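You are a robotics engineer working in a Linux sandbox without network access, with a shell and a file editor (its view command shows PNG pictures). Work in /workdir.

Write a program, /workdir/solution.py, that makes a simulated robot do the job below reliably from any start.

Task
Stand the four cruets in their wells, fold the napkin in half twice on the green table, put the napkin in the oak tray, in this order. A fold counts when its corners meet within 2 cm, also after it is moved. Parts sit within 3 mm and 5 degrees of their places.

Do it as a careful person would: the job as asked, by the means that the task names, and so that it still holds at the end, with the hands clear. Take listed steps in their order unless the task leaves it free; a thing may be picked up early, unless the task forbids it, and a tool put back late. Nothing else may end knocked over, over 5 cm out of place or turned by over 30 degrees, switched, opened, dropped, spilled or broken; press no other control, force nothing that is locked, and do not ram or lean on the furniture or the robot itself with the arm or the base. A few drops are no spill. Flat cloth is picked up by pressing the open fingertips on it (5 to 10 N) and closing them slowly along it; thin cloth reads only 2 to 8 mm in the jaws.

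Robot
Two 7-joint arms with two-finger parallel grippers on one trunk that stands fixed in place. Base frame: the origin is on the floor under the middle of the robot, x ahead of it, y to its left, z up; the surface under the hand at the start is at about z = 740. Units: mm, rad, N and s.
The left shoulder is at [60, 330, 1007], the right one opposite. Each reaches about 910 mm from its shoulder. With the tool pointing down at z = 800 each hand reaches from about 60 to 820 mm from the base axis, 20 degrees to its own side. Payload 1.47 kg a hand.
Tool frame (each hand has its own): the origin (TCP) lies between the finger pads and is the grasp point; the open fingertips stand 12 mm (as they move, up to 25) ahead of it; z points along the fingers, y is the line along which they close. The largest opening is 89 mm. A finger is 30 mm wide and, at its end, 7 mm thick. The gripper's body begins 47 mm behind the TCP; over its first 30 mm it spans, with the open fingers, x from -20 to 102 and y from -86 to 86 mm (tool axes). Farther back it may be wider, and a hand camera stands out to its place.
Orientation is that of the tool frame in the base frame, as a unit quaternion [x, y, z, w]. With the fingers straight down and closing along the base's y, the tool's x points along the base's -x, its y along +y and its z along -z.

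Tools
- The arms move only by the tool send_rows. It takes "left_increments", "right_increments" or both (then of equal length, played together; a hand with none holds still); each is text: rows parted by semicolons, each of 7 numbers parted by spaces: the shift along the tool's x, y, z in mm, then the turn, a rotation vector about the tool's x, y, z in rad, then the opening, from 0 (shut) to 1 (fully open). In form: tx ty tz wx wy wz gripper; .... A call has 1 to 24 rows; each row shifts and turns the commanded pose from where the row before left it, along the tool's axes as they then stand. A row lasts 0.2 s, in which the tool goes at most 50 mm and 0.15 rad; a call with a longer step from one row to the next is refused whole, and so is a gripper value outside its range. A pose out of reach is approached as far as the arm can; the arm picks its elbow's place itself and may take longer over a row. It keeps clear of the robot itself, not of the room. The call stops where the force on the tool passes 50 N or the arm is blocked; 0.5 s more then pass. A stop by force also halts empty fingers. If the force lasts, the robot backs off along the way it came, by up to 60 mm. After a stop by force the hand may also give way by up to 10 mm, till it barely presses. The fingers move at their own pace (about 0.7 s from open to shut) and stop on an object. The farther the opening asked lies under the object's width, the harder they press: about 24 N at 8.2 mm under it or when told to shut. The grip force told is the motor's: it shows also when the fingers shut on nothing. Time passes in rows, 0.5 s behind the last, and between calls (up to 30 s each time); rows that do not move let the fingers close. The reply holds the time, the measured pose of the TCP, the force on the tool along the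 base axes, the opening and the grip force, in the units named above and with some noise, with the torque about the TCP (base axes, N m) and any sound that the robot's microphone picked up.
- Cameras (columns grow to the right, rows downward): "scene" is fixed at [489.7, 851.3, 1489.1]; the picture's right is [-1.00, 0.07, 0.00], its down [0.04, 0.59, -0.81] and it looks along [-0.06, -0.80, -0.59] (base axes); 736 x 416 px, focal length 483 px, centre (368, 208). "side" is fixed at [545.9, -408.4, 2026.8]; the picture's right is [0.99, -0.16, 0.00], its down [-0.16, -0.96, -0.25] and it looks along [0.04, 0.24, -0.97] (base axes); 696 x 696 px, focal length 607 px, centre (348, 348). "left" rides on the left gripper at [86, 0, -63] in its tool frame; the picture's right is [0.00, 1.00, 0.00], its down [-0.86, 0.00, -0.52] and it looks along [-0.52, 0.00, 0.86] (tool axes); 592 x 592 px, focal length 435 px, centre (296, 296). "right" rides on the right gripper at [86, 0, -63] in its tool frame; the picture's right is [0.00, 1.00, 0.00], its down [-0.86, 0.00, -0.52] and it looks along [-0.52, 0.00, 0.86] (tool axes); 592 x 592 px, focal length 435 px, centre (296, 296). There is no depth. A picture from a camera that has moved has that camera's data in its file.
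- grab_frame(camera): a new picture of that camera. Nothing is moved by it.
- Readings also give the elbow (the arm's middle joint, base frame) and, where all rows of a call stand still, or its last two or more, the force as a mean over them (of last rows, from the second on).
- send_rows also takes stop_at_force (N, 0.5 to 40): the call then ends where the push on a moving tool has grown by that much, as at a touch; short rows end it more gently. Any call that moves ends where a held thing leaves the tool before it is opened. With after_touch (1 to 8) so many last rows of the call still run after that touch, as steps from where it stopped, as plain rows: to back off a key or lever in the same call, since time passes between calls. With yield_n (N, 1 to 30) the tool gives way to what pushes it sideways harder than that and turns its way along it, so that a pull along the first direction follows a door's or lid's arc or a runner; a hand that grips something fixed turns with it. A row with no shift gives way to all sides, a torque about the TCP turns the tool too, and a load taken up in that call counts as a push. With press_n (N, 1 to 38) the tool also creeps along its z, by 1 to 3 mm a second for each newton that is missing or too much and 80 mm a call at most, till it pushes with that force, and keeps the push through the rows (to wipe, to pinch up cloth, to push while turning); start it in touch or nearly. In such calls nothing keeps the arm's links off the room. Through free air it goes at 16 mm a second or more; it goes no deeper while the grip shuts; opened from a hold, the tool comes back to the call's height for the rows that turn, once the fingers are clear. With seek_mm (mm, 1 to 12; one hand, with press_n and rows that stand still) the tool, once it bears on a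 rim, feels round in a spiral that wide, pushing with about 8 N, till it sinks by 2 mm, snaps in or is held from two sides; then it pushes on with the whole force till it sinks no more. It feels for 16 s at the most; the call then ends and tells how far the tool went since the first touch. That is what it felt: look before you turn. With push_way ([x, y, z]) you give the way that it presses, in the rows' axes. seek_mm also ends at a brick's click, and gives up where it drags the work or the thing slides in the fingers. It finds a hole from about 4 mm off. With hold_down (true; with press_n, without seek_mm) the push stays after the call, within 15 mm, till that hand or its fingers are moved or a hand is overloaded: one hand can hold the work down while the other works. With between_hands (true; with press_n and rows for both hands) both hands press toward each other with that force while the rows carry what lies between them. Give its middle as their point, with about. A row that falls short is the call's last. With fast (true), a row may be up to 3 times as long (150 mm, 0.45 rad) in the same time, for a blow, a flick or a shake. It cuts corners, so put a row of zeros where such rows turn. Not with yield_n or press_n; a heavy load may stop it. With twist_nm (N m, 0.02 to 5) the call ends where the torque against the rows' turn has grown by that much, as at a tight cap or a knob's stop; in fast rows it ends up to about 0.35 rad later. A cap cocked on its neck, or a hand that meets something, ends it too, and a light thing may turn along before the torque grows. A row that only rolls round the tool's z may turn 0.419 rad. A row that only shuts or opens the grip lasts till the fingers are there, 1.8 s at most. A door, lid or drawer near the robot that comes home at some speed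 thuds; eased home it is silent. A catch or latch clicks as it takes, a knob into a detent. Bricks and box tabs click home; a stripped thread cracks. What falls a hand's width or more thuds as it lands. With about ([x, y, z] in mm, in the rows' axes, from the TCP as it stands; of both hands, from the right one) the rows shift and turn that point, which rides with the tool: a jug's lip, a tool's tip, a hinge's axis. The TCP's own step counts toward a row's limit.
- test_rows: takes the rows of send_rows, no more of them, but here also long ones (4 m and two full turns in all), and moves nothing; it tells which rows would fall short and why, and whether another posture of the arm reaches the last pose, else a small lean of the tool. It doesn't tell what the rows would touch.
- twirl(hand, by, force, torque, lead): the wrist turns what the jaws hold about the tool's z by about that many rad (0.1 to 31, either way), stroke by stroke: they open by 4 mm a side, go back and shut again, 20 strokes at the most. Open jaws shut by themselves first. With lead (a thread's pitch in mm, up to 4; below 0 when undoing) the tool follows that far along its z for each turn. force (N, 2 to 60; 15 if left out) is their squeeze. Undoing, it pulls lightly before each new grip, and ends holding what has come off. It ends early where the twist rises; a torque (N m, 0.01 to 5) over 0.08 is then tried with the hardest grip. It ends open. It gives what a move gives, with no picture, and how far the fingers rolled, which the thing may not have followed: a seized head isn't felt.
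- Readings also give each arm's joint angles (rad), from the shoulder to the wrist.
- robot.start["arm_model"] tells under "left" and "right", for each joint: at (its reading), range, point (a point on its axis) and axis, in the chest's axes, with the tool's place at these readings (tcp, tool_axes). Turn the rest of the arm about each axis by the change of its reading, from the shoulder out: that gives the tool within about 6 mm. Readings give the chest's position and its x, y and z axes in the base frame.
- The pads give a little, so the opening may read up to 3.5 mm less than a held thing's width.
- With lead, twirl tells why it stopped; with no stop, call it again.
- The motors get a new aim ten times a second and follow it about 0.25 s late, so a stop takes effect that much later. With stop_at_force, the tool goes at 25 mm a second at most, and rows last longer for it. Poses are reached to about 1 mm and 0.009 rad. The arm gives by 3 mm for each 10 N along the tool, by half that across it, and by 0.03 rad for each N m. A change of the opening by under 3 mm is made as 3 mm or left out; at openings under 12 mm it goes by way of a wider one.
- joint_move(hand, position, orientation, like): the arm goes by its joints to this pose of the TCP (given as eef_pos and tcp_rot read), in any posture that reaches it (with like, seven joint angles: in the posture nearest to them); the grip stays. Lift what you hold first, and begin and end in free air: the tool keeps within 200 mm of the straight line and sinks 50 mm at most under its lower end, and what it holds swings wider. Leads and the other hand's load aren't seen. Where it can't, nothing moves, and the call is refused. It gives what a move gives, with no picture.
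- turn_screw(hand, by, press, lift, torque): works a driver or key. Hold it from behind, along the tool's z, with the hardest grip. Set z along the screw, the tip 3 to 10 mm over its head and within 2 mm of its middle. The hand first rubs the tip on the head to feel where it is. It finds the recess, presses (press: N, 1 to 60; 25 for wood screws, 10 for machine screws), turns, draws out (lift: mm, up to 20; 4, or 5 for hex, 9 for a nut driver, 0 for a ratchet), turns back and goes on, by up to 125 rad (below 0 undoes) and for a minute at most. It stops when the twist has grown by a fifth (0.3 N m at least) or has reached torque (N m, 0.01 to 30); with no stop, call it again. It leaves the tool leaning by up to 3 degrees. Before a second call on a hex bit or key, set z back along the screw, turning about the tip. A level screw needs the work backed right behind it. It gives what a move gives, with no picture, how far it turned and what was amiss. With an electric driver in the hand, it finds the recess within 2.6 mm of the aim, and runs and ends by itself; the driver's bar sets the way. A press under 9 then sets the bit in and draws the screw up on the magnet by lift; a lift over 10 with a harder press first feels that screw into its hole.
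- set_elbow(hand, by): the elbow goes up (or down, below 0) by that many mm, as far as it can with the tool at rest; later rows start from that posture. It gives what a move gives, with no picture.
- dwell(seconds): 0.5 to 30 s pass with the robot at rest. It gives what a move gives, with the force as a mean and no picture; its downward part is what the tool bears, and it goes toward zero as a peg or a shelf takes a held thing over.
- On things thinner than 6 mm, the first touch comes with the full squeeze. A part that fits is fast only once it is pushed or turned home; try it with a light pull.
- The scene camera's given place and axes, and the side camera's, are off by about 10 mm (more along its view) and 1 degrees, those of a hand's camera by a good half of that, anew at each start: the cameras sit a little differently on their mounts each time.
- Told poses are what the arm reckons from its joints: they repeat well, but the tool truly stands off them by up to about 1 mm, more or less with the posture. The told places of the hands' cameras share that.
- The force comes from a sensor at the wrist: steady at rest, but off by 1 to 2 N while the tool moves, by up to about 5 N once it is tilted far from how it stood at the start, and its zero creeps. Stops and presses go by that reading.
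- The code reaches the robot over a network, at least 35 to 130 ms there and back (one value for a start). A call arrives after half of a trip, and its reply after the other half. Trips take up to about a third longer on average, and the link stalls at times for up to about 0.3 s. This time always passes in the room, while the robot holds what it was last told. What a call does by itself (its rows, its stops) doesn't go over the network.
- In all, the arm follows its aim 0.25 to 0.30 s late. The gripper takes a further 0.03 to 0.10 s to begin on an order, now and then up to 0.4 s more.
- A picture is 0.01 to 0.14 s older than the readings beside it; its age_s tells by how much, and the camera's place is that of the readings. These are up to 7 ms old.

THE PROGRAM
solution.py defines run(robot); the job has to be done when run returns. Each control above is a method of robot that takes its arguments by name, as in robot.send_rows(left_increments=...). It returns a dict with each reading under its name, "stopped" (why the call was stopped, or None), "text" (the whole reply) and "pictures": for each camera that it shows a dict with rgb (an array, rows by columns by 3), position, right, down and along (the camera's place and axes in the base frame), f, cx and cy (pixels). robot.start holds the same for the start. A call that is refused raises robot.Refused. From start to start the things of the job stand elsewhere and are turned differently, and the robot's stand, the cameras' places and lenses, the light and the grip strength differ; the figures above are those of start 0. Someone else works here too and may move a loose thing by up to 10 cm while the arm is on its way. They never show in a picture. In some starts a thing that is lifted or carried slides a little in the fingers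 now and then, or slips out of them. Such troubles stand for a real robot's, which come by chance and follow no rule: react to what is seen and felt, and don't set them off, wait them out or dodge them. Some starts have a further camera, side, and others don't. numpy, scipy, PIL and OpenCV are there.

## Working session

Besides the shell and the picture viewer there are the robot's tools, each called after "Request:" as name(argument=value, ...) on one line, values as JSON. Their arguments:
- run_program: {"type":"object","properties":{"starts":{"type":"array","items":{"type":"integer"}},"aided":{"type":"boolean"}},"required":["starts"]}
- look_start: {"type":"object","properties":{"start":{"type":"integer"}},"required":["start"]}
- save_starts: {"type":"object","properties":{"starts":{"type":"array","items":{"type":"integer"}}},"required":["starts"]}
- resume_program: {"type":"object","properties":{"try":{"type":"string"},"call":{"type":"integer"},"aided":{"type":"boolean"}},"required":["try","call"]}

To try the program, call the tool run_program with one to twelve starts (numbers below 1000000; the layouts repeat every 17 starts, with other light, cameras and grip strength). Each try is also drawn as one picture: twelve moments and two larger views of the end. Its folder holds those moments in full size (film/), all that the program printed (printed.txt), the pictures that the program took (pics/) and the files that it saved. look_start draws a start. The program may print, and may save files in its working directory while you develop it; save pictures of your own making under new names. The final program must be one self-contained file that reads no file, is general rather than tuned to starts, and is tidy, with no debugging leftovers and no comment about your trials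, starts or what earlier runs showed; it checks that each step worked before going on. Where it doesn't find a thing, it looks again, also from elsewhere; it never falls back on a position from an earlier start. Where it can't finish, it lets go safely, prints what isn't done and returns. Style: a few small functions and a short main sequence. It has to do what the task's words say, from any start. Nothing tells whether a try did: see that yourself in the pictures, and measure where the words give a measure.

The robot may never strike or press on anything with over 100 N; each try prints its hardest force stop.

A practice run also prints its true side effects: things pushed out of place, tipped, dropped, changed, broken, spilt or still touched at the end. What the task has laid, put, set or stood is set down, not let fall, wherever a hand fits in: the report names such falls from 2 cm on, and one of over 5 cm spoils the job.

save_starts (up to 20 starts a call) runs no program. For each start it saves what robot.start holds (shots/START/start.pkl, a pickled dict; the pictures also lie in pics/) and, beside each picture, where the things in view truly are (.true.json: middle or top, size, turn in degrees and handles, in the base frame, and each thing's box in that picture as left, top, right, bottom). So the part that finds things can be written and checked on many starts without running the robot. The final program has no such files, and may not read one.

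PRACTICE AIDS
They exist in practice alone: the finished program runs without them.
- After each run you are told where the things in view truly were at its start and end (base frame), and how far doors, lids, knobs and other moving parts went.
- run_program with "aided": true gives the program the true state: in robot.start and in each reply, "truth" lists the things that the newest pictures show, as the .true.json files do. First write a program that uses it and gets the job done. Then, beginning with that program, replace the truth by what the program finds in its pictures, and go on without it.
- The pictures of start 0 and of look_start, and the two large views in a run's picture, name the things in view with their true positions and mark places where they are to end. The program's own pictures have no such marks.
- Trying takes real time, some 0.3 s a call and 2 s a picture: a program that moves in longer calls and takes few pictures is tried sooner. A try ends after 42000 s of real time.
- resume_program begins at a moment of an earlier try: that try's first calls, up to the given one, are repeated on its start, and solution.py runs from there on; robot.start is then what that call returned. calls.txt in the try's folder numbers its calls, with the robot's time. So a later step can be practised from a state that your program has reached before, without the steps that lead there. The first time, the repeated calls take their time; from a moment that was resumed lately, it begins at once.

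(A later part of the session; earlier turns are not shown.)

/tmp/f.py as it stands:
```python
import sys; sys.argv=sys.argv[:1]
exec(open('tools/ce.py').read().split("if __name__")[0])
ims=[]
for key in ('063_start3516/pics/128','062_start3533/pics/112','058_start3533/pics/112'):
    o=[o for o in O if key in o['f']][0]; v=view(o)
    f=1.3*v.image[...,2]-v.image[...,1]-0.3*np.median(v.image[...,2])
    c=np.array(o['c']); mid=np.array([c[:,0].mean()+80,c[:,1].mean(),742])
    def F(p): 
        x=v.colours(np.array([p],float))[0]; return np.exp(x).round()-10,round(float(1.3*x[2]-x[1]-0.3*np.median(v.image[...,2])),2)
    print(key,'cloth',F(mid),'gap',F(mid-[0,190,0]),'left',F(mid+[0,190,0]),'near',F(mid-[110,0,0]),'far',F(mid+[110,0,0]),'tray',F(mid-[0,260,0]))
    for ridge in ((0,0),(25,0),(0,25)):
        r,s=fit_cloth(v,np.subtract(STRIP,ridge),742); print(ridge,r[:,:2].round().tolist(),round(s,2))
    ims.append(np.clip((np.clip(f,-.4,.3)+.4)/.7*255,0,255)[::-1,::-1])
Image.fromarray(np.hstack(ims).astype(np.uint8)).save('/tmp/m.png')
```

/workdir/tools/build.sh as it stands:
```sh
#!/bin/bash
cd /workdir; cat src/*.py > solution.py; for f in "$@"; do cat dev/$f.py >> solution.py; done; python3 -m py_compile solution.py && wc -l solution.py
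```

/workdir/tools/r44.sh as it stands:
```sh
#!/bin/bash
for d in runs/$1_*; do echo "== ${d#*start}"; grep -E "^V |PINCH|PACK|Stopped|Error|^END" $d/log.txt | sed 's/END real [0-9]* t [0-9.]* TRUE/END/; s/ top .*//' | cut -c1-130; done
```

Request:
run_program(starts=[3571,3605,3610,3611,3614,3641,3654,3666,3670,3676,3680,3691], aided=true)

```text
start 3571: the program ran to its end; ended at 167 s after 95 calls; force stops 0; side effects: none; picture: runs/085_start3571/film.png
truly, at the start (base frame, mm): salt shaker middle [371.0, 152.0, 771.0], turned -142.0 degrees; pepper shaker middle [664.0, 115.0, 773.0], turned 132.0 degrees; vinegar cruet middle [674.0, 187.0, 785.0], turned 78.0 degrees; oil cruet middle [439.0, 161.0, 785.0], turned 8.0 degrees; napkin middle [467.0, -134.0, 741.0], its own corners [[650.0, -287.0, 741.0], [619.0, 48.0, 741.0], [284.0, 17.0, 741.0], [312.0, -313.0, 741.0]], 100% lying open; green table top [645.0, -183.0, 740.0], turned 90.0 degrees; oak tray top [424.0, -480.0, 748.0], turned 90.0 degrees; oak tray middle [460.0, -480.0, 752.0], turned -90.0 degrees
truly, at the end (base frame, mm): salt shaker middle [371.0, 152.0, 771.0], turned -142.0 degrees; pepper shaker middle [664.0, 115.0, 773.0], turned 132.0 degrees; vinegar cruet middle [674.0, 187.0, 785.0], turned 78.0 degrees; oil cruet middle [439.0, 161.0, 785.0], turned 8.0 degrees; napkin middle [425.0, -479.0, 750.0], its own corners [[349.0, -396.0, 749.0], [348.0, -394.0, 750.0], [348.0, -394.0, 751.0], [348.0, -398.0, 749.0]], 26% lying open; green table top [645.0, -183.0, 740.0], turned 90.0 degrees; oak tray top [424.0, -480.0, 748.0], turned 90.0 degrees; oak tray middle [460.0, -480.0, 752.0], turned -90.0 degrees; tray leaflet middle [832.0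, -409.0, 873.0], turned -76.0 degrees

start 3605: the program ran to its end; ended at 231 s after 123 calls; force stops 0; side effects: none; picture: runs/085_start3605/film.png
truly, at the start (base frame, mm): salt shaker middle [371.0, 152.0, 771.0], turned -142.0 degrees; pepper shaker middle [664.0, 115.0, 773.0], turned 132.0 degrees; vinegar cruet middle [674.0, 187.0, 785.0], turned 78.0 degrees; oil cruet middle [439.0, 161.0, 785.0], turned 8.0 degrees; napkin middle [467.0, -134.0, 741.0], its own corners [[650.0, -287.0, 741.0], [619.0, 48.0, 741.0], [284.0, 17.0, 741.0], [312.0, -313.0, 741.0]], 100% lying open; green table top [645.0, -183.0, 740.0], turned 90.0 degrees; oak tray top [424.0, -480.0, 748.0], turned 90.0 degrees; oak tray middle [460.0, -480.0, 752.0], turned -90.0 degrees; tray leaflet middle [832.0, -409.0, 873.0], turned -76.0 degrees
truly, at the end (base frame, mm): salt shaker middle [371.0, 152.0, 771.0], turned -142.0 degrees; pepper shaker middle [664.0, 115.0, 773.0], turned 132.0 degrees; vinegar cruet middle [674.0, 187.0, 785.0], turned 78.0 degrees; oil cruet middle [439.0, 161.0, 785.0], turned 8.0 degrees; napkin middle [424.0, -483.0, 750.0], its own corners [[351.0, -394.0, 749.0], [354.0, -393.0, 751.0], [342.0, -417.0, 752.0], [350.0, -396.0, 749.0]], 26% lying open; green table top [645.0, -183.0, 740.0], turned 90.0 degrees; oak tray top [424.0, -480.0, 748.0], turned 90.0 degrees; oak tray middle [460.0, -480.0, 752.0], turned -90.0 degrees; tray leaflet middle [832.0, -409.0, 873.0], turned -76.0 degrees

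start 3610: the program ran to its end; ended at 161 s after 98 calls; force stops 0; side effects: none; picture: runs/085_start3610/film.png
truly, at the start (base frame, mm): salt shaker middle [663.0, 227.0, 771.0], turned 57.0 degrees; pepper shaker middle [487.0, 255.0, 773.0], turned 172.0 degrees; vinegar cruet middle [361.0, 366.0, 785.0], turned -7.0 degrees; oil cruet middle [251.0, 401.0, 785.0], turned -129.0 degrees; napkin middle [408.0, 55.0, 741.0], its own corners [[592.0, -96.0, 741.0], [558.0, 238.0, 741.0], [224.0, 204.0, 741.0], [254.0, -125.0, 741.0]], 100% lying open; green table top [595.0, -33.0, 740.0], turned 90.0 degrees; oak tray top [374.0, -330.0, 748.0], turned 90.0 degrees; oak tray middle [410.0, -330.0, 752.0], turned -90.0 degrees; tray leaflet middle [780.0, -297.0, 873.0], turned -95.0 degrees
truly, at the end (base frame, mm): salt shaker middle [663.0, 227.0, 771.0], turned 57.0 degrees; pepper shaker middle [487.0, 255.0, 773.0], turned 172.0 degrees; vinegar cruet middle [361.0, 366.0, 785.0], turned -7.0 degrees; oil cruet middle [251.0, 401.0, 785.0], turned -129.0 degrees; napkin middle [374.0, -329.0, 750.0], its own corners [[300.0, -244.0, 749.0], [298.0, -243.0, 750.0], [297.0, -243.0, 751.0], [299.0, -248.0, 749.0]], 26% lying open; green table top [595.0, -33.0, 740.0], turned 90.0 degrees; oak tray top [374.0, -330.0, 748.0], turned 90.0 degrees; oak tray middle [410.0, -330.0, 752.0], turned -90.0 degrees; tray leaflet middle [780.0, -297.0, 873.0], turned -95.0 degrees

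start 3611: the program ran to its end; ended at 144 s after 79 calls; force stops 0; side effects: none; picture: runs/085_start3611/film.png
truly, at the start (base frame, mm): salt shaker middle [503.0, 254.0, 771.0], turned 40.0 degrees; pepper shaker middle [486.0, 147.0, 773.0], turned 158.0 degrees; vinegar cruet middle [672.0, 227.0, 785.0], turned -104.0 degrees; oil cruet middle [411.0, 114.0, 785.0], turned 61.0 degrees; napkin middle [595.0, -68.0, 741.0], its own corners [[786.0, -210.0, 741.0], [736.0, 123.0, 741.0], [404.0, 72.0, 741.0], [450.0, -255.0, 741.0]], 100% lying open; green table top [745.0, -133.0, 740.0], turned 90.0 degrees; oak tray top [524.0, -430.0, 748.0], turned 90.0 degrees
truly, at the end (base frame, mm): salt shaker middle [503.0, 254.0, 771.0], turned 40.0 degrees; pepper shaker middle [486.0, 147.0, 773.0], turned 158.0 degrees; vinegar cruet middle [672.0, 227.0, 785.0], turned -104.0 degrees; oil cruet middle [411.0, 114.0, 785.0], turned 61.0 degrees; napkin middle [500.0, 37.0, 743.0], its own corners [[435.0, 111.0, 764.0], [438.0, 118.0, 766.0], [438.0, 119.0, 769.0], [433.0, 104.0, 756.0]], 26% lying open; green table top [745.0, -133.0, 740.0], turned 90.0 degrees; oak tray top [524.0, -430.0, 748.0], turned 90.0 degrees

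start 3614: the program ran to its end; ended at 249 s after 146 calls; force stops 0; side effects: none; picture: runs/085_start3614/film.png
truly, at the start (base frame, mm): salt shaker middle [468.0, 98.0, 772.0], turned -145.0 degrees; pepper shaker middle [372.0, 79.0, 774.0], turned -16.0 degrees; vinegar cruet middle [440.0, 207.0, 785.0], turned 92.0 degrees; oil cruet middle [516.0, 232.0, 785.0], turned -21.0 degrees; napkin middle [410.0, -77.0, 742.0], its own corners [[610.0, -204.0, 741.0], [540.0, 114.0, 741.0], [213.0, 50.0, 741.0], [278.0, -273.0, 741.0]], 98% lying open; green table top [595.0, -183.0, 740.0], turned 90.0 degrees; oak tray top [374.0, -480.0, 748.0], turned 90.0 degrees; oak tray middle [410.0, -480.0, 752.0], turned -90.0 degrees
truly, at the end (base frame, mm): salt shaker middle [423.0, 89.0, 771.0], turned 76.0 degrees; pepper shaker middle [340.0, 112.0, 757.0], turned 50.0 degrees; vinegar cruet middle [440.0, 207.0, 785.0], turned 92.0 degrees; oil cruet middle [516.0, 232.0, 785.0], turned -21.0 degrees; napkin middle [376.0, -480.0, 750.0], its own corners [[296.0, -398.0, 749.0], [300.0, -397.0, 750.0], [298.0, -397.0, 751.0], [296.0, -403.0, 749.0]], 26% lying open; green table top [595.0, -183.0, 740.0], turned 90.0 degrees; oak tray top [374.0, -480.0, 748.0], turned 90.0 degrees; oak tray middle [410.0, -480.0, 752.0], turned -90.0 degrees; tray leaflet middle [811.0, -372.0, 873.0], turned -99.0 degrees

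start 3641: the program ran to its end; ended at 169 s after 98 calls; force stops 0; side effects: none; picture: runs/085_start3641/film.png
truly, at the start (base frame, mm): salt shaker middle [350.0, 285.0, 771.0], turned 160.0 degrees; pepper shaker middle [638.0, 226.0, 773.0], turned -82.0 degrees; vinegar cruet middle [702.0, 211.0, 785.0], turned -20.0 degrees; oil cruet middle [471.0, 261.0, 785.0], turned -67.0 degrees; napkin middle [494.0, -27.0, 741.0], its own corners [[690.0, -162.0, 741.0], [627.0, 168.0, 741.0], [298.0, 106.0, 741.0], [356.0, -219.0, 741.0]], 100% lying open; green table top [695.0, -83.0, 740.0], turned 90.0 degrees; oak tray top [474.0, -380.0, 748.0], turned 90.0 degrees; oak tray middle [510.0, -380.0, 752.0], turned -90.0 degrees
truly, at the end (base frame, mm): salt shaker middle [350.0, 285.0, 771.0], turned 160.0 degrees; pepper shaker middle [638.0, 226.0, 773.0], turned -82.0 degrees; vinegar cruet middle [702.0, 211.0, 785.0], turned -20.0 degrees; oil cruet middle [471.0, 261.0, 785.0], turned -67.0 degrees; napkin middle [475.0, -379.0, 750.0], its own corners [[398.0, -295.0, 750.0], [397.0, -295.0, 751.0], [396.0, -295.0, 752.0], [399.0, -299.0, 749.0]], 26% lying open; green table top [695.0, -83.0, 740.0], turned 90.0 degrees; oak tray top [474.0, -380.0, 748.0], turned 90.0 degrees; oak tray middle [510.0, -380.0, 752.0], turned -90.0 degrees; tray leaflet middle [866.0, -306.0, 873.0], turned -92.0 degrees

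start 3654: the program ran to its end; ended at 245 s after 147 calls; force stops 0; side effects: none; picture: runs/085_start3654/film.png
truly, at the start (base frame, mm): salt shaker middle [389.0, 217.0, 771.0], turned 177.0 degrees; pepper shaker middle [458.0, 300.0, 773.0], turned -67.0 degrees; vinegar cruet middle [601.0, 382.0, 785.0], turned -100.0 degrees; oil cruet middle [683.0, 264.0, 785.0], turned 56.0 degrees; napkin middle [578.0, 68.0, 742.0], its own corners [[768.0, -73.0, 741.0], [723.0, 249.0, 741.0], [390.0, 204.0, 740.0], [432.0, -116.0, 741.0]], 98% lying open; green table top [745.0, -33.0, 740.0], turned 90.0 degrees; oak tray top [524.0, -330.0, 748.0], turned 90.0 degrees
truly, at the end (base frame, mm): salt shaker middle [389.0, 217.0, 771.0], turned 177.0 degrees; pepper shaker middle [458.0, 300.0, 773.0], turned -67.0 degrees; vinegar cruet middle [601.0, 382.0, 785.0], turned -100.0 degrees; oil cruet middle [683.0, 264.0, 785.0], turned 56.0 degrees; napkin middle [521.0, -330.0, 750.0], its own corners [[443.0, -247.0, 750.0], [447.0, -245.0, 750.0], [446.0, -246.0, 751.0], [439.0, -254.0, 749.0]], 27% lying open; green table top [745.0, -33.0, 740.0], turned 90.0 degrees; oak tray top [524.0, -330.0, 748.0], turned 90.0 degrees; oak tray middle [560.0, -330.0, 752.0], turned -90.0 degrees; tray leaflet middle [978.0, -222.0, 873.0], turned -94.0 degrees

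start 3666: the program ran to its end; ended at 166 s after 96 calls; force stops 0; side effects: none; picture: runs/085_start3666/film.png
truly, at the start (base frame, mm): salt shaker middle [424.0, 228.0, 771.0], turned 151.0 degrees; pepper shaker middle [724.0, 218.0, 773.0], turned 13.0 degrees; vinegar cruet middle [520.0, 232.0, 785.0], turned 95.0 degrees; oil cruet middle [714.0, 292.0, 785.0], turned -131.0 degrees; napkin middle [518.0, 11.0, 741.0], its own corners [[707.0, -134.0, 741.0], [661.0, 199.0, 741.0], [329.0, 154.0, 741.0], [370.0, -175.0, 741.0]], 100% lying open; green table top [695.0, -33.0, 740.0], turned 90.0 degrees; oak tray top [474.0, -330.0, 748.0], turned 90.0 degrees; oak tray middle [510.0, -330.0, 752.0], turned -90.0 degrees
truly, at the end (base frame, mm): salt shaker middle [424.0, 228.0, 771.0], turned 151.0 degrees; pepper shaker middle [724.0, 218.0, 773.0], turned 13.0 degrees; vinegar cruet middle [520.0, 232.0, 785.0], turned 95.0 degrees; oil cruet middle [714.0, 292.0, 785.0], turned -131.0 degrees; napkin middle [476.0, -328.0, 750.0], its own corners [[399.0, -246.0, 750.0], [397.0, -245.0, 751.0], [397.0, -245.0, 752.0], [400.0, -248.0, 749.0]], 27% lying open; green table top [695.0, -33.0, 740.0], turned 90.0 degrees; oak tray top [474.0, -330.0, 748.0], turned 90.0 degrees; oak tray middle [510.0, -330.0, 752.0], turned -90.0 degrees; tray leaflet middle [928.0, -227.0, 873.0], turned -94.0 degrees

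start 3670: the program ran to its end; ended at 203 s after 121 calls; force stops 0; side effects: none; picture: runs/085_start3670/film.png
truly, at the start (base frame, mm): salt shaker middle [736.0, 235.0, 771.0], turned -85.0 degrees; pepper shaker middle [496.0, 252.0, 773.0], turned -148.0 degrees; vinegar cruet middle [276.0, 271.0, 785.0], turned 28.0 degrees; oil cruet middle [433.0, 206.0, 785.0], turned -1.0 degrees; napkin middle [419.0, -33.0, 741.0], its own corners [[617.0, -167.0, 741.0], [552.0, 164.0, 741.0], [223.0, 98.0, 741.0], [283.0, -227.0, 741.0]], 100% lying open; green table top [595.0, -83.0, 740.0], turned 90.0 degrees; oak tray top [374.0, -380.0, 748.0], turned 90.0 degrees; oak tray middle [410.0, -380.0, 752.0], turned -90.0 degrees
truly, at the end (base frame, mm): salt shaker middle [736.0, 235.0, 771.0], turned -85.0 degrees; pepper shaker middle [496.0, 252.0, 773.0], turned -148.0 degrees; vinegar cruet middle [276.0, 271.0, 785.0], turned 28.0 degrees; oil cruet middle [433.0, 206.0, 785.0], turned -1.0 degrees; napkin middle [495.0, 41.0, 743.0], its own corners [[422.0, 128.0, 741.0], [424.0, 129.0, 743.0], [393.0, 91.0, 741.0], [420.0, 120.0, 741.0]], 28% lying open; green table top [595.0, -83.0, 740.0], turned 90.0 degrees; oak tray top [374.0, -380.0, 748.0], turned 90.0 degrees

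start 3676: the program ran to its end; ended at 160 s after 97 calls; force stops 0; side effects: none; picture: runs/085_start3676/film.png
truly, at the start (base frame, mm): salt shaker middle [575.0, 254.0, 771.0], turned 114.0 degrees; pepper shaker middle [456.0, 369.0, 773.0], turned 58.0 degrees; vinegar cruet middle [428.0, 229.0, 785.0], turned -125.0 degrees; oil cruet middle [605.0, 356.0, 785.0], turned -62.0 degrees; napkin middle [563.0, 6.0, 741.0], its own corners [[766.0, -120.0, 741.0], [689.0, 204.0, 741.0], [362.0, 130.0, 741.0], [434.0, -193.0, 741.0]], 100% lying open; green table top [745.0, -33.0, 740.0], turned 90.0 degrees; oak tray top [524.0, -330.0, 748.0], turned 90.0 degrees; oak tray middle [560.0, -330.0, 752.0], turned -90.0 degrees
truly, at the end (base frame, mm): salt shaker middle [575.0, 254.0, 771.0], turned 114.0 degrees; pepper shaker middle [456.0, 369.0, 773.0], turned 58.0 degrees; vinegar cruet middle [428.0, 229.0, 785.0], turned -125.0 degrees; oil cruet middle [605.0, 356.0, 785.0], turned -62.0 degrees; napkin middle [521.0, -339.0, 751.0], its own corners [[441.0, -259.0, 749.0], [439.0, -260.0, 750.0], [431.0, -269.0, 751.0], [439.0, -264.0, 749.0]], 26% lying open; green table top [745.0, -33.0, 740.0], turned 90.0 degrees; oak tray top [524.0, -330.0, 748.0], turned 90.0 degrees; oak tray middle [560.0, -330.0, 752.0], turned -90.0 degrees; tray leaflet middle [968.0, -187.0, 873.0], turned -73.0 degrees

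start 3680: the program ran to its end; ended at 169 s after 99 calls; force stops 0; side effects: none; picture: runs/085_start3680/film.png
truly, at the start (base frame, mm): salt shaker middle [315.0, 330.0, 771.0], turned -113.0 degrees; pepper shaker middle [484.0, 406.0, 773.0], turned 5.0 degrees; vinegar cruet middle [437.0, 273.0, 785.0], turned 61.0 degrees; oil cruet middle [549.0, 380.0, 785.0], turned -164.0 degrees; napkin middle [428.0, 4.0, 741.0], its own corners [[613.0, -146.0, 741.0], [577.0, 188.0, 741.0], [243.0, 152.0, 741.0], [275.0, -177.0, 741.0]], 100% lying open; green table top [595.0, -33.0, 740.0], turned 90.0 degrees; oak tray top [374.0, -330.0, 748.0], turned 90.0 degrees; oak tray middle [410.0, -330.0, 752.0], turned -90.0 degrees; tray leaflet middle [802.0, -276.0, 873.0], turned -79.0 degrees
truly, at the end (base frame, mm): salt shaker middle [315.0, 330.0, 771.0], turned -113.0 degrees; pepper shaker middle [484.0, 406.0, 773.0], turned 5.0 degrees; vinegar cruet middle [437.0, 273.0, 785.0], turned 61.0 degrees; oil cruet middle [549.0, 380.0, 785.0], turned -164.0 degrees; napkin middle [373.0, -329.0, 750.0], its own corners [[295.0, -248.0, 750.0], [293.0, -247.0, 751.0], [291.0, -247.0, 752.0], [295.0, -251.0, 749.0]], 26% lying open; green table top [595.0, -33.0, 740.0], turned 90.0 degrees; oak tray top [374.0, -330.0, 748.0], turned 90.0 degrees; oak tray middle [410.0, -330.0, 752.0], turned -90.0 degrees; tray leaflet middle [802.0, -276.0, 873.0], turned -79.0 degrees

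start 3691: the program ran to its end; ended at 179 s after 100 calls; force stops 0; side effects: none; picture: runs/085_start3691/film.png
truly, at the start (base frame, mm): salt shaker middle [296.0, 328.0, 771.0], turned -48.0 degrees; pepper shaker middle [296.0, 390.0, 773.0], turned -177.0 degrees; vinegar cruet middle [480.0, 376.0, 785.0], turned 64.0 degrees; oil cruet middle [706.0, 302.0, 785.0], turned 84.0 degrees; napkin middle [445.0, 82.0, 741.0], its own corners [[636.0, -60.0, 741.0], [586.0, 272.0, 741.0], [254.0, 222.0, 741.0], [300.0, -106.0, 741.0]], 100% lying open; green table top [595.0, 17.0, 740.0], turned 90.0 degrees; oak tray top [374.0, -280.0, 748.0], turned 90.0 degrees; oak tray middle [410.0, -280.0, 752.0], turned -90.0 degrees
truly, at the end (base frame, mm): salt shaker middle [296.0, 328.0, 771.0], turned -48.0 degrees; pepper shaker middle [296.0, 390.0, 773.0], turned -177.0 degrees; vinegar cruet middle [480.0, 376.0, 785.0], turned 64.0 degrees; oil cruet middle [706.0, 302.0, 785.0], turned 84.0 degrees; napkin middle [376.0, -279.0, 750.0], its own corners [[304.0, -191.0, 749.0], [302.0, -191.0, 750.0], [301.0, -191.0, 751.0], [303.0, -196.0, 749.0]], 26% lying open; green table top [595.0, 17.0, 740.0], turned 90.0 degrees; oak tray top [374.0, -280.0, 748.0], turned 90.0 degrees; oak tray middle [410.0, -280.0, 752.0], turned -90.0 degrees; tray leaflet middle [816.0, -183.0, 873.0], turned -99.0 degrees
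```

```bash
cd /workdir && tools/r44.sh 085
```

```text
== 3571
PINCH True L [2.77, 27] R [3.98, 27] layers [2. 6.] in 9.4 side 20.2 20.4 z 3.2 5.0 F [10. 10.]
PACK TRUE pairs 8 1 all 9 top
END pairs 2 1 all 4
== 3605
PINCH False L [2.54, 20] R [1.82, 19] layers [2. 6.] in 13.5 side 24.1 24.6 z 3.5 6.9 F [10. 10.]
PINCH True L [2.54, 20] R [3.44, 20] layers [1. 6.] in 7.1 side 21.8 22.5 z 3.0 7.0 F [10. 10.]
PACK TRUE pairs 5 5 all 7 top
END pairs 2 27 all 27
== 3610
PINCH True L [3.09, 23] R [4.0, 23] layers [2. 1.] in 23.6 side -0.4 -0.7 z 3.5 4.8 F [11.  9.]
PACK TRUE pairs 10 2 all 11 t
END pairs 4 1 all 6
== 3611
PINCH True L [3.04, 20] R [4.14, 20] layers [1. 0.] in 8.1 side 26.7 26.8 z 2.6 7.0 F [ 9. 10.]
Stopped the corners of the second fold do not meet
END pairs 11 3 all 20
== 3614
PINCH False L [2.71, 28] R [2.26, 21] layers [1. 2.] in 27.2 side 4.7 4.5 z 2.7 4.8 F [ 9. 10.]
PINCH True L [2.65, 25] R [3.38, 17] layers [2. 3.] in 24.8 side 2.1 1.2 z 2.5 5.0 F [ 8. 10.]
PACK TRUE pairs 9 6 all 13 to
END pairs 5 2 all 7
== 3641
PINCH True L [3.01, 19] R [3.78, 27] layers [1. 2.] in 23.4 side -0.6 0.9 z 3.3 4.9 F [ 9. 11.]
PACK TRUE pairs 8 2 all 9 top
END pairs 4 1 all 6
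== 3654
PINCH False L [2.88, 27] R [2.04, 20] layers [2. 1.] in 24.7 side -0.5 -1.9 z 3.2 5.1 F [10. 10.]
PINCH True L [2.89, 27] R [3.6, 28] layers [3. 4.] in 24.7 side 0.7 0.9 z 3.1 5.2 F [ 9. 10.]
PACK TRUE pairs 26 2 all 29 t
END pairs 8 2 all 12
== 3666
PINCH True L [2.78, 27] R [3.48, 27] layers [1. 1.] in 21.5 side 0.3 1.6 z 2.7 4.9 F [ 9. 10.]
PACK TRUE pairs 8 1 all 10 to
END pairs 2 1 all 5
== 3670
PINCH False L [3.19, 28] R [1.39, 17] layers [2. 3.] in 22.4 side -1.7 -2.4 z 3.2 5.0 F [10. 10.]
PINCH True L [2.81, 28] R [3.08, 22] layers [ 1. 11.] in 27.7 side 5.6 6.4 z 3.1 4.4 F [10.  9.]
Stopped the corners of the second fold do not meet
END pairs 8 49 all 49
== 3676
PINCH True L [2.9, 28] R [3.19, 28] layers [2. 3.] in 26.0 side 3.1 3.2 z 3.3 5.8 F [10. 10.]
PACK TRUE pairs 11 2 all 11 t
END pairs 5 12 all 14
== 3680
PINCH True L [2.64, 25] R [3.9, 28] layers [1. 3.] in 24.5 side 0.9 1.0 z 3.0 5.3 F [10. 10.]
PACK TRUE pairs 10 1 all 11 t
END pairs 3 2 all 6
== 3691
PINCH True L [2.89, 28] R [4.0, 28] layers [2. 1.] in 24.1 side 0.1 -0.3 z 3.4 5.2 F [11.  9.]
PACK TRUE pairs 9 2 all 10 to
END pairs 5 1 all 6
```

```bash
cd /workdir && tools/build.sh && cmp solution.py solution_v8.py && echo SAME && wc -l solution.py && python3 -m py_compile solution.py && echo OK
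```

```text
1247 solution.py
SAME
1247 solution.py
OK
```

```bash
cd /workdir && cat src/g_cloth_steps.py
```

```text
# ---------------------------------------------------------------- the napkin

WHOLE, STRIP, PACK = (NAPKIN, NAPKIN), (NAPKIN / 2, NAPKIN), (NAPKIN / 2, NAPKIN / 2)
FOLDING_PLACE = np.array([570.0, 10.0])     # of the first crease: there both hands reach all of the strip


def find_napkin(bot, scene, size):
    """Look at the napkin from the robot's side, until it lies in the middle of the view."""
    guess = on_tray(scene.tray, 20, 360, TABLE) if scene.napkin is None else scene.napkin.mean(axis=0)
    guesses = [guess, guess + [0, 170, 0], guess - [0, 170, 0], guess + [120, 0, 0]]
    for _ in range(6):
        middle = guesses.pop(0)
        view = bot.look_from(RIGHT, at(middle - [130, 0, 0], 1120), 0)
        corners, share = spot_cloth(view, size, TABLE + 2)
        if corners is not None and norm((corners.mean(axis=0) - middle)[:2]) < 50:
            scene.napkin, scene.straight = corners, share
            return
        if corners is not None:
            guesses.insert(0, corners.mean(axis=0))
        if not guesses:
            break
    raise Failed("the napkin is not to be seen")


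def squeeze(bot, hands):
    """Fingers that bear on the table may stop short of their full force: let them take hold anew."""
    for _ in range(4):
        anew = {hand: [(bot.pos(hand), bot.rot(hand), gap) for gap in (bot.gap(hand) + 5, 0, 0)]
                for hand in hands if bot.now[hand + "_grasp_force"] < 15}
        if anew:
            bot.play(anew)


def thickness(bot, hand):
    """Of the cloth between the fingers, as it would read under their full force."""
    return bot.gap(hand) - (28 - bot.now[hand + "_grasp_force"]) / 50


def bear_on(bot, spots, opening, force):
    """Come down until the fingertips press on the cloth, at {hand: (point, rotation, ...)}."""
    for above in (40, 3):
        bot.line({hand: (point - rot.apply([0, 0, tip(opening)]) + UP * above, rot, opening)
                  for hand, (point, rot, *_) in spots.items()}, step=25)
    bot.grip(spots, [opening] * 3, press_n=force)


def slide(bot, spots, opening, rows, force):
    """Open or close the fingers in so many steps, while their tips bear on the cloth."""
    def shift(hand, gap):
        (_, rot, drift), before = spots[hand], bot.asked[hand]
        return drift * (before - gap) + rot.apply([0, 0, tip(before) - tip(gap)])
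    bot.play({hand: [(bot.pos(hand) + shift(hand, gap) + [0.1 * (-1) ** row, 0, 0], bot.rot(hand), gap)
                     for row, gap in enumerate([*np.linspace(bot.asked[hand], opening, rows + 1)[1:], opening])]
              for hand in spots}, press_n=force)


def pinch(bot, spots, opening, force, rows, least):
    """Press the open fingertips on the cloth and close them along it; tells whether they hold enough of it.

    That is judged after a small lift, since friction on the table can hold the fingers apart. If they do not,
    they spread it out again. spots is {hand: (point, rotation, its drift for each mm that the fingers close)},
    least is {hand: thickness}."""
    bear_on(bot, spots, opening, force)
    slide(bot, spots, 0, rows, force)
    squeeze(bot, spots)
    bot.play({hand: [(bot.pos(hand) + UP * 18, bot.rot(hand), 0)] * 5 for hand in spots})
    if all(least[hand] <= thickness(bot, hand) < 6 for hand in spots):
        return True
    bot.line({hand: (bot.pos(hand) - UP * 17, None, None) for hand in spots}, step=6)
    bot.grip(spots, [0, 0], press_n=8)
    slide(bot, spots, 70, 3, 8)
    release(bot, spots, UP * 40, 70)
    return False


def release(bot, hands, away, opening=24):
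    """Open the fingers, draw them off the cloth and lift them."""
    for _ in range(2):
        if not bot.line({hand: (bot.pos(hand) + UP * 3, None, opening) for hand in hands}):
            break
    bot.line({hand: (bot.pos(hand) + away, None, opening) for hand in hands}, step=30)
    upright = {hand: down(heading_of(bot.rot(hand).apply([-1, 0, 0]))) for hand in hands}
    bot.line({hand: (at(bot.pos(hand), ALOFT), upright[hand], OPEN) for hand in hands})


def lay(bot, ends, rots, heading, lean):
    """Lift the cloth by its middle line so that it hangs doubled, draw it down on the table and let go."""
    paths = {hand: [] for hand in ends}
    for t in np.linspace(0, 1, 13):
        ahead, height = (np.interp(t, [0, 0.4, 0.92, 1], way) for way in ([-235, -135, -14, 0], [162, 140, 15, 10]))
        trailing = Rot.from_rotvec(unit(heading + 90) * np.radians(lean * max(0, t - 0.3) / 0.7))
        for hand, end in ends.items():
            rot = trailing * rots[hand]
            paths[hand].append((end + unit(heading) * ahead + UP * height - rot.apply([0, 0, 25]), rot, 0))
    bot.line({hand: (bot.pos(hand) + UP * 158, None, None) for hand in ends}, step=30)
    bot.line({hand: (path[0][0] + UP * 14, path[0][1], None) for hand, path in paths.items()}, step=30)
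    bot.play(paths)
    release(bot, ends, UP * 60 + unit(heading) * 35)


def is_neat(scene, size):
    """Where the corners do not meet, the outline is crooked or not the size of the folded napkin."""
    sides = excess(scene.napkin, size)
    return scene.straight > 0.75 and abs(sides).max() < 20 and abs(sides.mean(axis=0)).max() < 12


def span(bot, right, left, inside):
    """Bring the hands over the two ends of a line across the napkin; gives their spots on it."""
    spots = {hand: (at(end - unit(heading_of(outward)) * inside, TABLE + 1), down(heading_of(outward)), 0)
             for hand, end, outward in ((RIGHT, right, right - left), (LEFT, left, left - right))}
    for hand, (point, rot, _) in spots.items():
        bot.swing(hand, at(point, ALOFT), rot)
    return spots


def smooth(bot, scene, size):
    """Bear on both ends of the shorter diagonal and stroke outward, by as much as it is too short."""
    right, left = min(scene.napkin[[0, 2]], scene.napkin[[3, 1]], key=lambda ends: norm(ends[1] - ends[0]))
    stroke = unit(heading_of(left - right)) * np.clip(norm(size) + 4 - norm(left - right), 8, 50) / 2
    bear_on(bot, span(bot, right, left, 55), 24, 5)
    bot.line({hand: (bot.pos(hand) + stroke * SIDE[hand], None, None) for hand in SIDE}, step=3, press_n=5)
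    release(bot, SIDE, UP * 40)


def flatten(bot, scene, size):
    """Look at the napkin, and smooth it for as long as ridges make it too short or too narrow."""
    find_napkin(bot, scene, size)
    for _ in range(5):
        if excess(scene.napkin, size).mean(axis=0).min() > (-13 if size == WHOLE else -9):
            return
        if scene.straight < 0.4:
            raise Failed("the napkin is too rumpled to be smoothed")
        smooth(bot, scene, size)
        find_napkin(bot, scene, size)


def lay_strip(bot, scene):
    """Take the napkin at both ends of its middle line and lay it down as a strip."""
    far_right, far_left, near_left, near_right = scene.napkin
    spots = span(bot, (far_right + near_right) / 2, (far_left + near_left) / 2, 24)
    if not pinch(bot, spots, 46, 6, 10, {LEFT: 1.0, RIGHT: 1.0}):
        return False
    crease = at(np.maximum(FOLDING_PLACE, scene.tray[:2] + [30, 330]), TABLE)
    ends = {hand: crease + [0, 145 * SIDE[hand], 0] for hand in SIDE}
    lay(bot, ends, {LEFT: down(90), RIGHT: down(-90)}, 0, 25)
    scene.napkin = np.array([crease - [65, 0, 0]] * 4)
    return True


def fold_once(bot, scene):
    for _ in range(4):
        flatten(bot, scene, WHOLE)
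        if lay_strip(bot, scene):
            flatten(bot, scene, STRIP)
            if is_neat(scene, STRIP):
                return
            raise Failed("the corners of the first fold do not meet")
    raise Failed("the fingers get no hold of the napkin")


def lay_pack(bot, scene):
    """Take the strip across its middle and lay it down doubled.

    The fingertips lean and bear with their outer corners, so that they gather the lower layer too."""
    far_right, far_left, near_left, near_right = scene.napkin
    yaw = heading_of(far_left + near_left - far_right - near_right) - 90
    middle, half = scene.napkin.mean(axis=0), np.mean(lengths(scene.napkin)[1::2]) / 2
    far = middle + unit(yaw) * (half - 18) + unit(yaw + 90) * 1.4 + UP * 1.8
    near = middle - unit(yaw) * (half - 22) - unit(yaw + 90) * 1.5 + UP * 2.5
    spots = {LEFT: (far, down(yaw + 180, 10, yaw + 180), 0), RIGHT: (near, down(yaw, 14, yaw), 0)}
    bot.swing(LEFT, far + [30, 200, 190], down(yaw + 180), -180)
    bot.swing(RIGHT, near + UP * 130, down(yaw), -35)
    bot.go(LEFT, far + UP * 130)
    held = pinch(bot, spots, 48, 10, 1, {LEFT: 2.2, RIGHT: 2.75})
    if held:
        crease = np.array([FOLDING_PLACE[0] - 65, middle[1] - 40, TABLE])
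        ends = {hand: crease + [(norm(far - near) / 2 + 1) * SIDE[hand], 0, 0] for hand in SIDE}
        lay(bot, ends, {LEFT: down(180, 10, 180), RIGHT: down(0, 14, 0)}, -90, 15)
        scene.napkin = np.array([crease + [0, 70, 0]] * 4)
    bot.go(LEFT, bot.pos(LEFT) + [0, 350, 30])
    return held


def take_pack(bot, scene):
    """The right hand takes the folded napkin by its last crease, and lifts that a little."""
    for _ in range(4):
        far_right, _, _, near_right = scene.napkin
        inward = unit(heading_of(far_right - near_right) + 90)
        point, rot = at((far_right + near_right) / 2 + inward * 5, TABLE + 4), down(heading_of(inward) + 90)
        bot.swing(RIGHT, at(point, ALOFT), rot, 120)
        if pinch(bot, {RIGHT: (point, rot, inward / 2)}, 50, 12, 10, {RIGHT: 2.55}):
            bot.go(RIGHT, at(bot.pos(RIGHT) - inward * 10, TABLE + 50), step=20)
            return
        find_napkin(bot, scene, PACK)
    raise Failed("the fingers get no hold of the folded napkin")


def fold_again(bot, scene):
    for _ in range(8):
        if lay_pack(bot, scene):
            find_napkin(bot, scene, PACK)
            if is_neat(scene, PACK):
                return
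            raise Failed("the corners of the second fold do not meet")
        flatten(bot, scene, STRIP)
    raise Failed("the fingers do not get hold of both layers of the napkin")


def put_in_tray(bot, scene):
    """Draw the folded napkin over the rim and into the compartment."""
    find_tray(bot, scene)
    take_pack(bot, scene)
    for left, z in ((190, 90), (60, 90), (-65, 50)):
        bot.go(RIGHT, on_tray(scene.tray, COMPARTMENT_AHEAD + 2, left, TABLE + z), down(scene.tray[2] - 180), step=20)
    onward = unit(scene.tray[2] - 90)
    bot.go(RIGHT, bot.pos(RIGHT) + onward * 10, None, 30, step=5)
    bot.go(RIGHT, bot.pos(RIGHT) + onward * 15 + UP * 40, step=10)
    bot.go(RIGHT, on_tray(scene.tray, 20, 100, ALOFT), None, OPEN, step=30)
    view = bot.look_from(RIGHT, on_tray(scene.tray, 70, 100, 1080), -90, PARK[RIGHT][2])
    scene.napkin, scene.straight = spot_cloth(view, PACK, FLOOR + 4)
    middle = on_tray(scene.tray, COMPARTMENT_AHEAD, 0, FLOOR)
    if scene.napkin is None or norm(scene.napkin.mean(axis=0) - middle) > 35:
        raise Failed("the napkin does not lie in the compartment")
    if not is_neat(scene, PACK):
        raise Failed("the corners of the napkin have come apart on the way into the tray")


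# ---------------------------------------------------------------- the job

STEPS = ((stand_cruets, "stand the cruets in their wells"), (fold_once, "fold the napkin in half"),
         (fold_again, "fold it in half again"), (put_in_tray, "put it in the tray"))


def let_go(bot):
    """Set down what the hands may hold, and lift them clear."""
    for hand in SIDE:
        if bot.asked[hand] == 0 and bot.gap(hand) > 1:
            bot.go(hand, at(bot.pos(hand), TABLE + 35), stop_at_force=5)
        bot.grip([hand], [min(OPEN, bot.gap(hand) + 20)])
        bot.go(hand, at(bot.pos(hand), max(ALOFT, bot.pos(hand)[2])))


def run(robot):
    bot, scene = Bot(robot), Scene()
    for index, (step, _) in enumerate(STEPS):
        try:
            step(bot, scene)
        except (Failed, robot.Refused) as trouble:
            let_go(bot)
            print(f"Stopped: {trouble}. Not done: {'; '.join(name for _, name in STEPS[index:])}.")
            return
    print("The cruets stand in their wells and the folded napkin lies in the tray.")
```

```bash
cd /workdir && for f in $(ls dev/e*.py | sort -V); do echo "$f: $(grep -m2 -E '^(#|""")' $f | tr '\n' ' ' | cut -c1-150)"; done; cat tools/build.sh; cat tools/r44.sh
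```

```text
dev/e1.py: 
dev/e2.py: 
dev/e3.py: 
dev/e4.py: 
dev/e5.py: 
dev/e6.py: 
dev/e7.py: 
dev/e8.py: 
dev/e9.py: # ---- experiment 
dev/e10.py: # ---- experiment 
dev/e11.py: 
dev/e12.py: 
dev/e13.py: 
dev/e14.py: 
dev/e15.py: 
dev/e16.py: 
dev/e17.py: 
dev/e18.py: 
dev/e19.py: 
dev/e20.py: 
dev/e21.py: 
dev/e22.py: 
dev/e23.py: 
dev/e24.py: 
dev/e25.py: 
dev/e26.py: 
dev/e27.py: 
dev/e28.py: 
dev/e29.py: 
dev/e30.py: 
dev/e31.py: 
dev/e32.py: 
dev/e33.py: 
dev/e34.py: 
dev/e35.py: 
dev/e36.py: 
dev/e37.py: 
dev/e38.py: 
dev/e39.py: 
dev/e40.py: 
dev/e41.py: 
dev/e42.py: # ======== dev: on 3650 the first hand-over aims beside the table, to try the way back; 3667 is left as it is 
dev/e43.py: 
dev/e44.py: # second-fold pinch: readings and true geometry of each try 
#!/bin/bash
cd /workdir; cat src/*.py > solution.py; for f in "$@"; do cat dev/$f.py >> solution.py; done; python3 -m py_compile solution.py && wc -l solution.py
#!/bin/bash
for d in runs/$1_*; do echo "== ${d#*start}"; grep -E "^V |PINCH|PACK|Stopped|Error|^END" $d/log.txt | sed 's/END real [0-9]* t [0-9.]* TRUE/END/; s/ top .*//' | cut -c1-130; done
```

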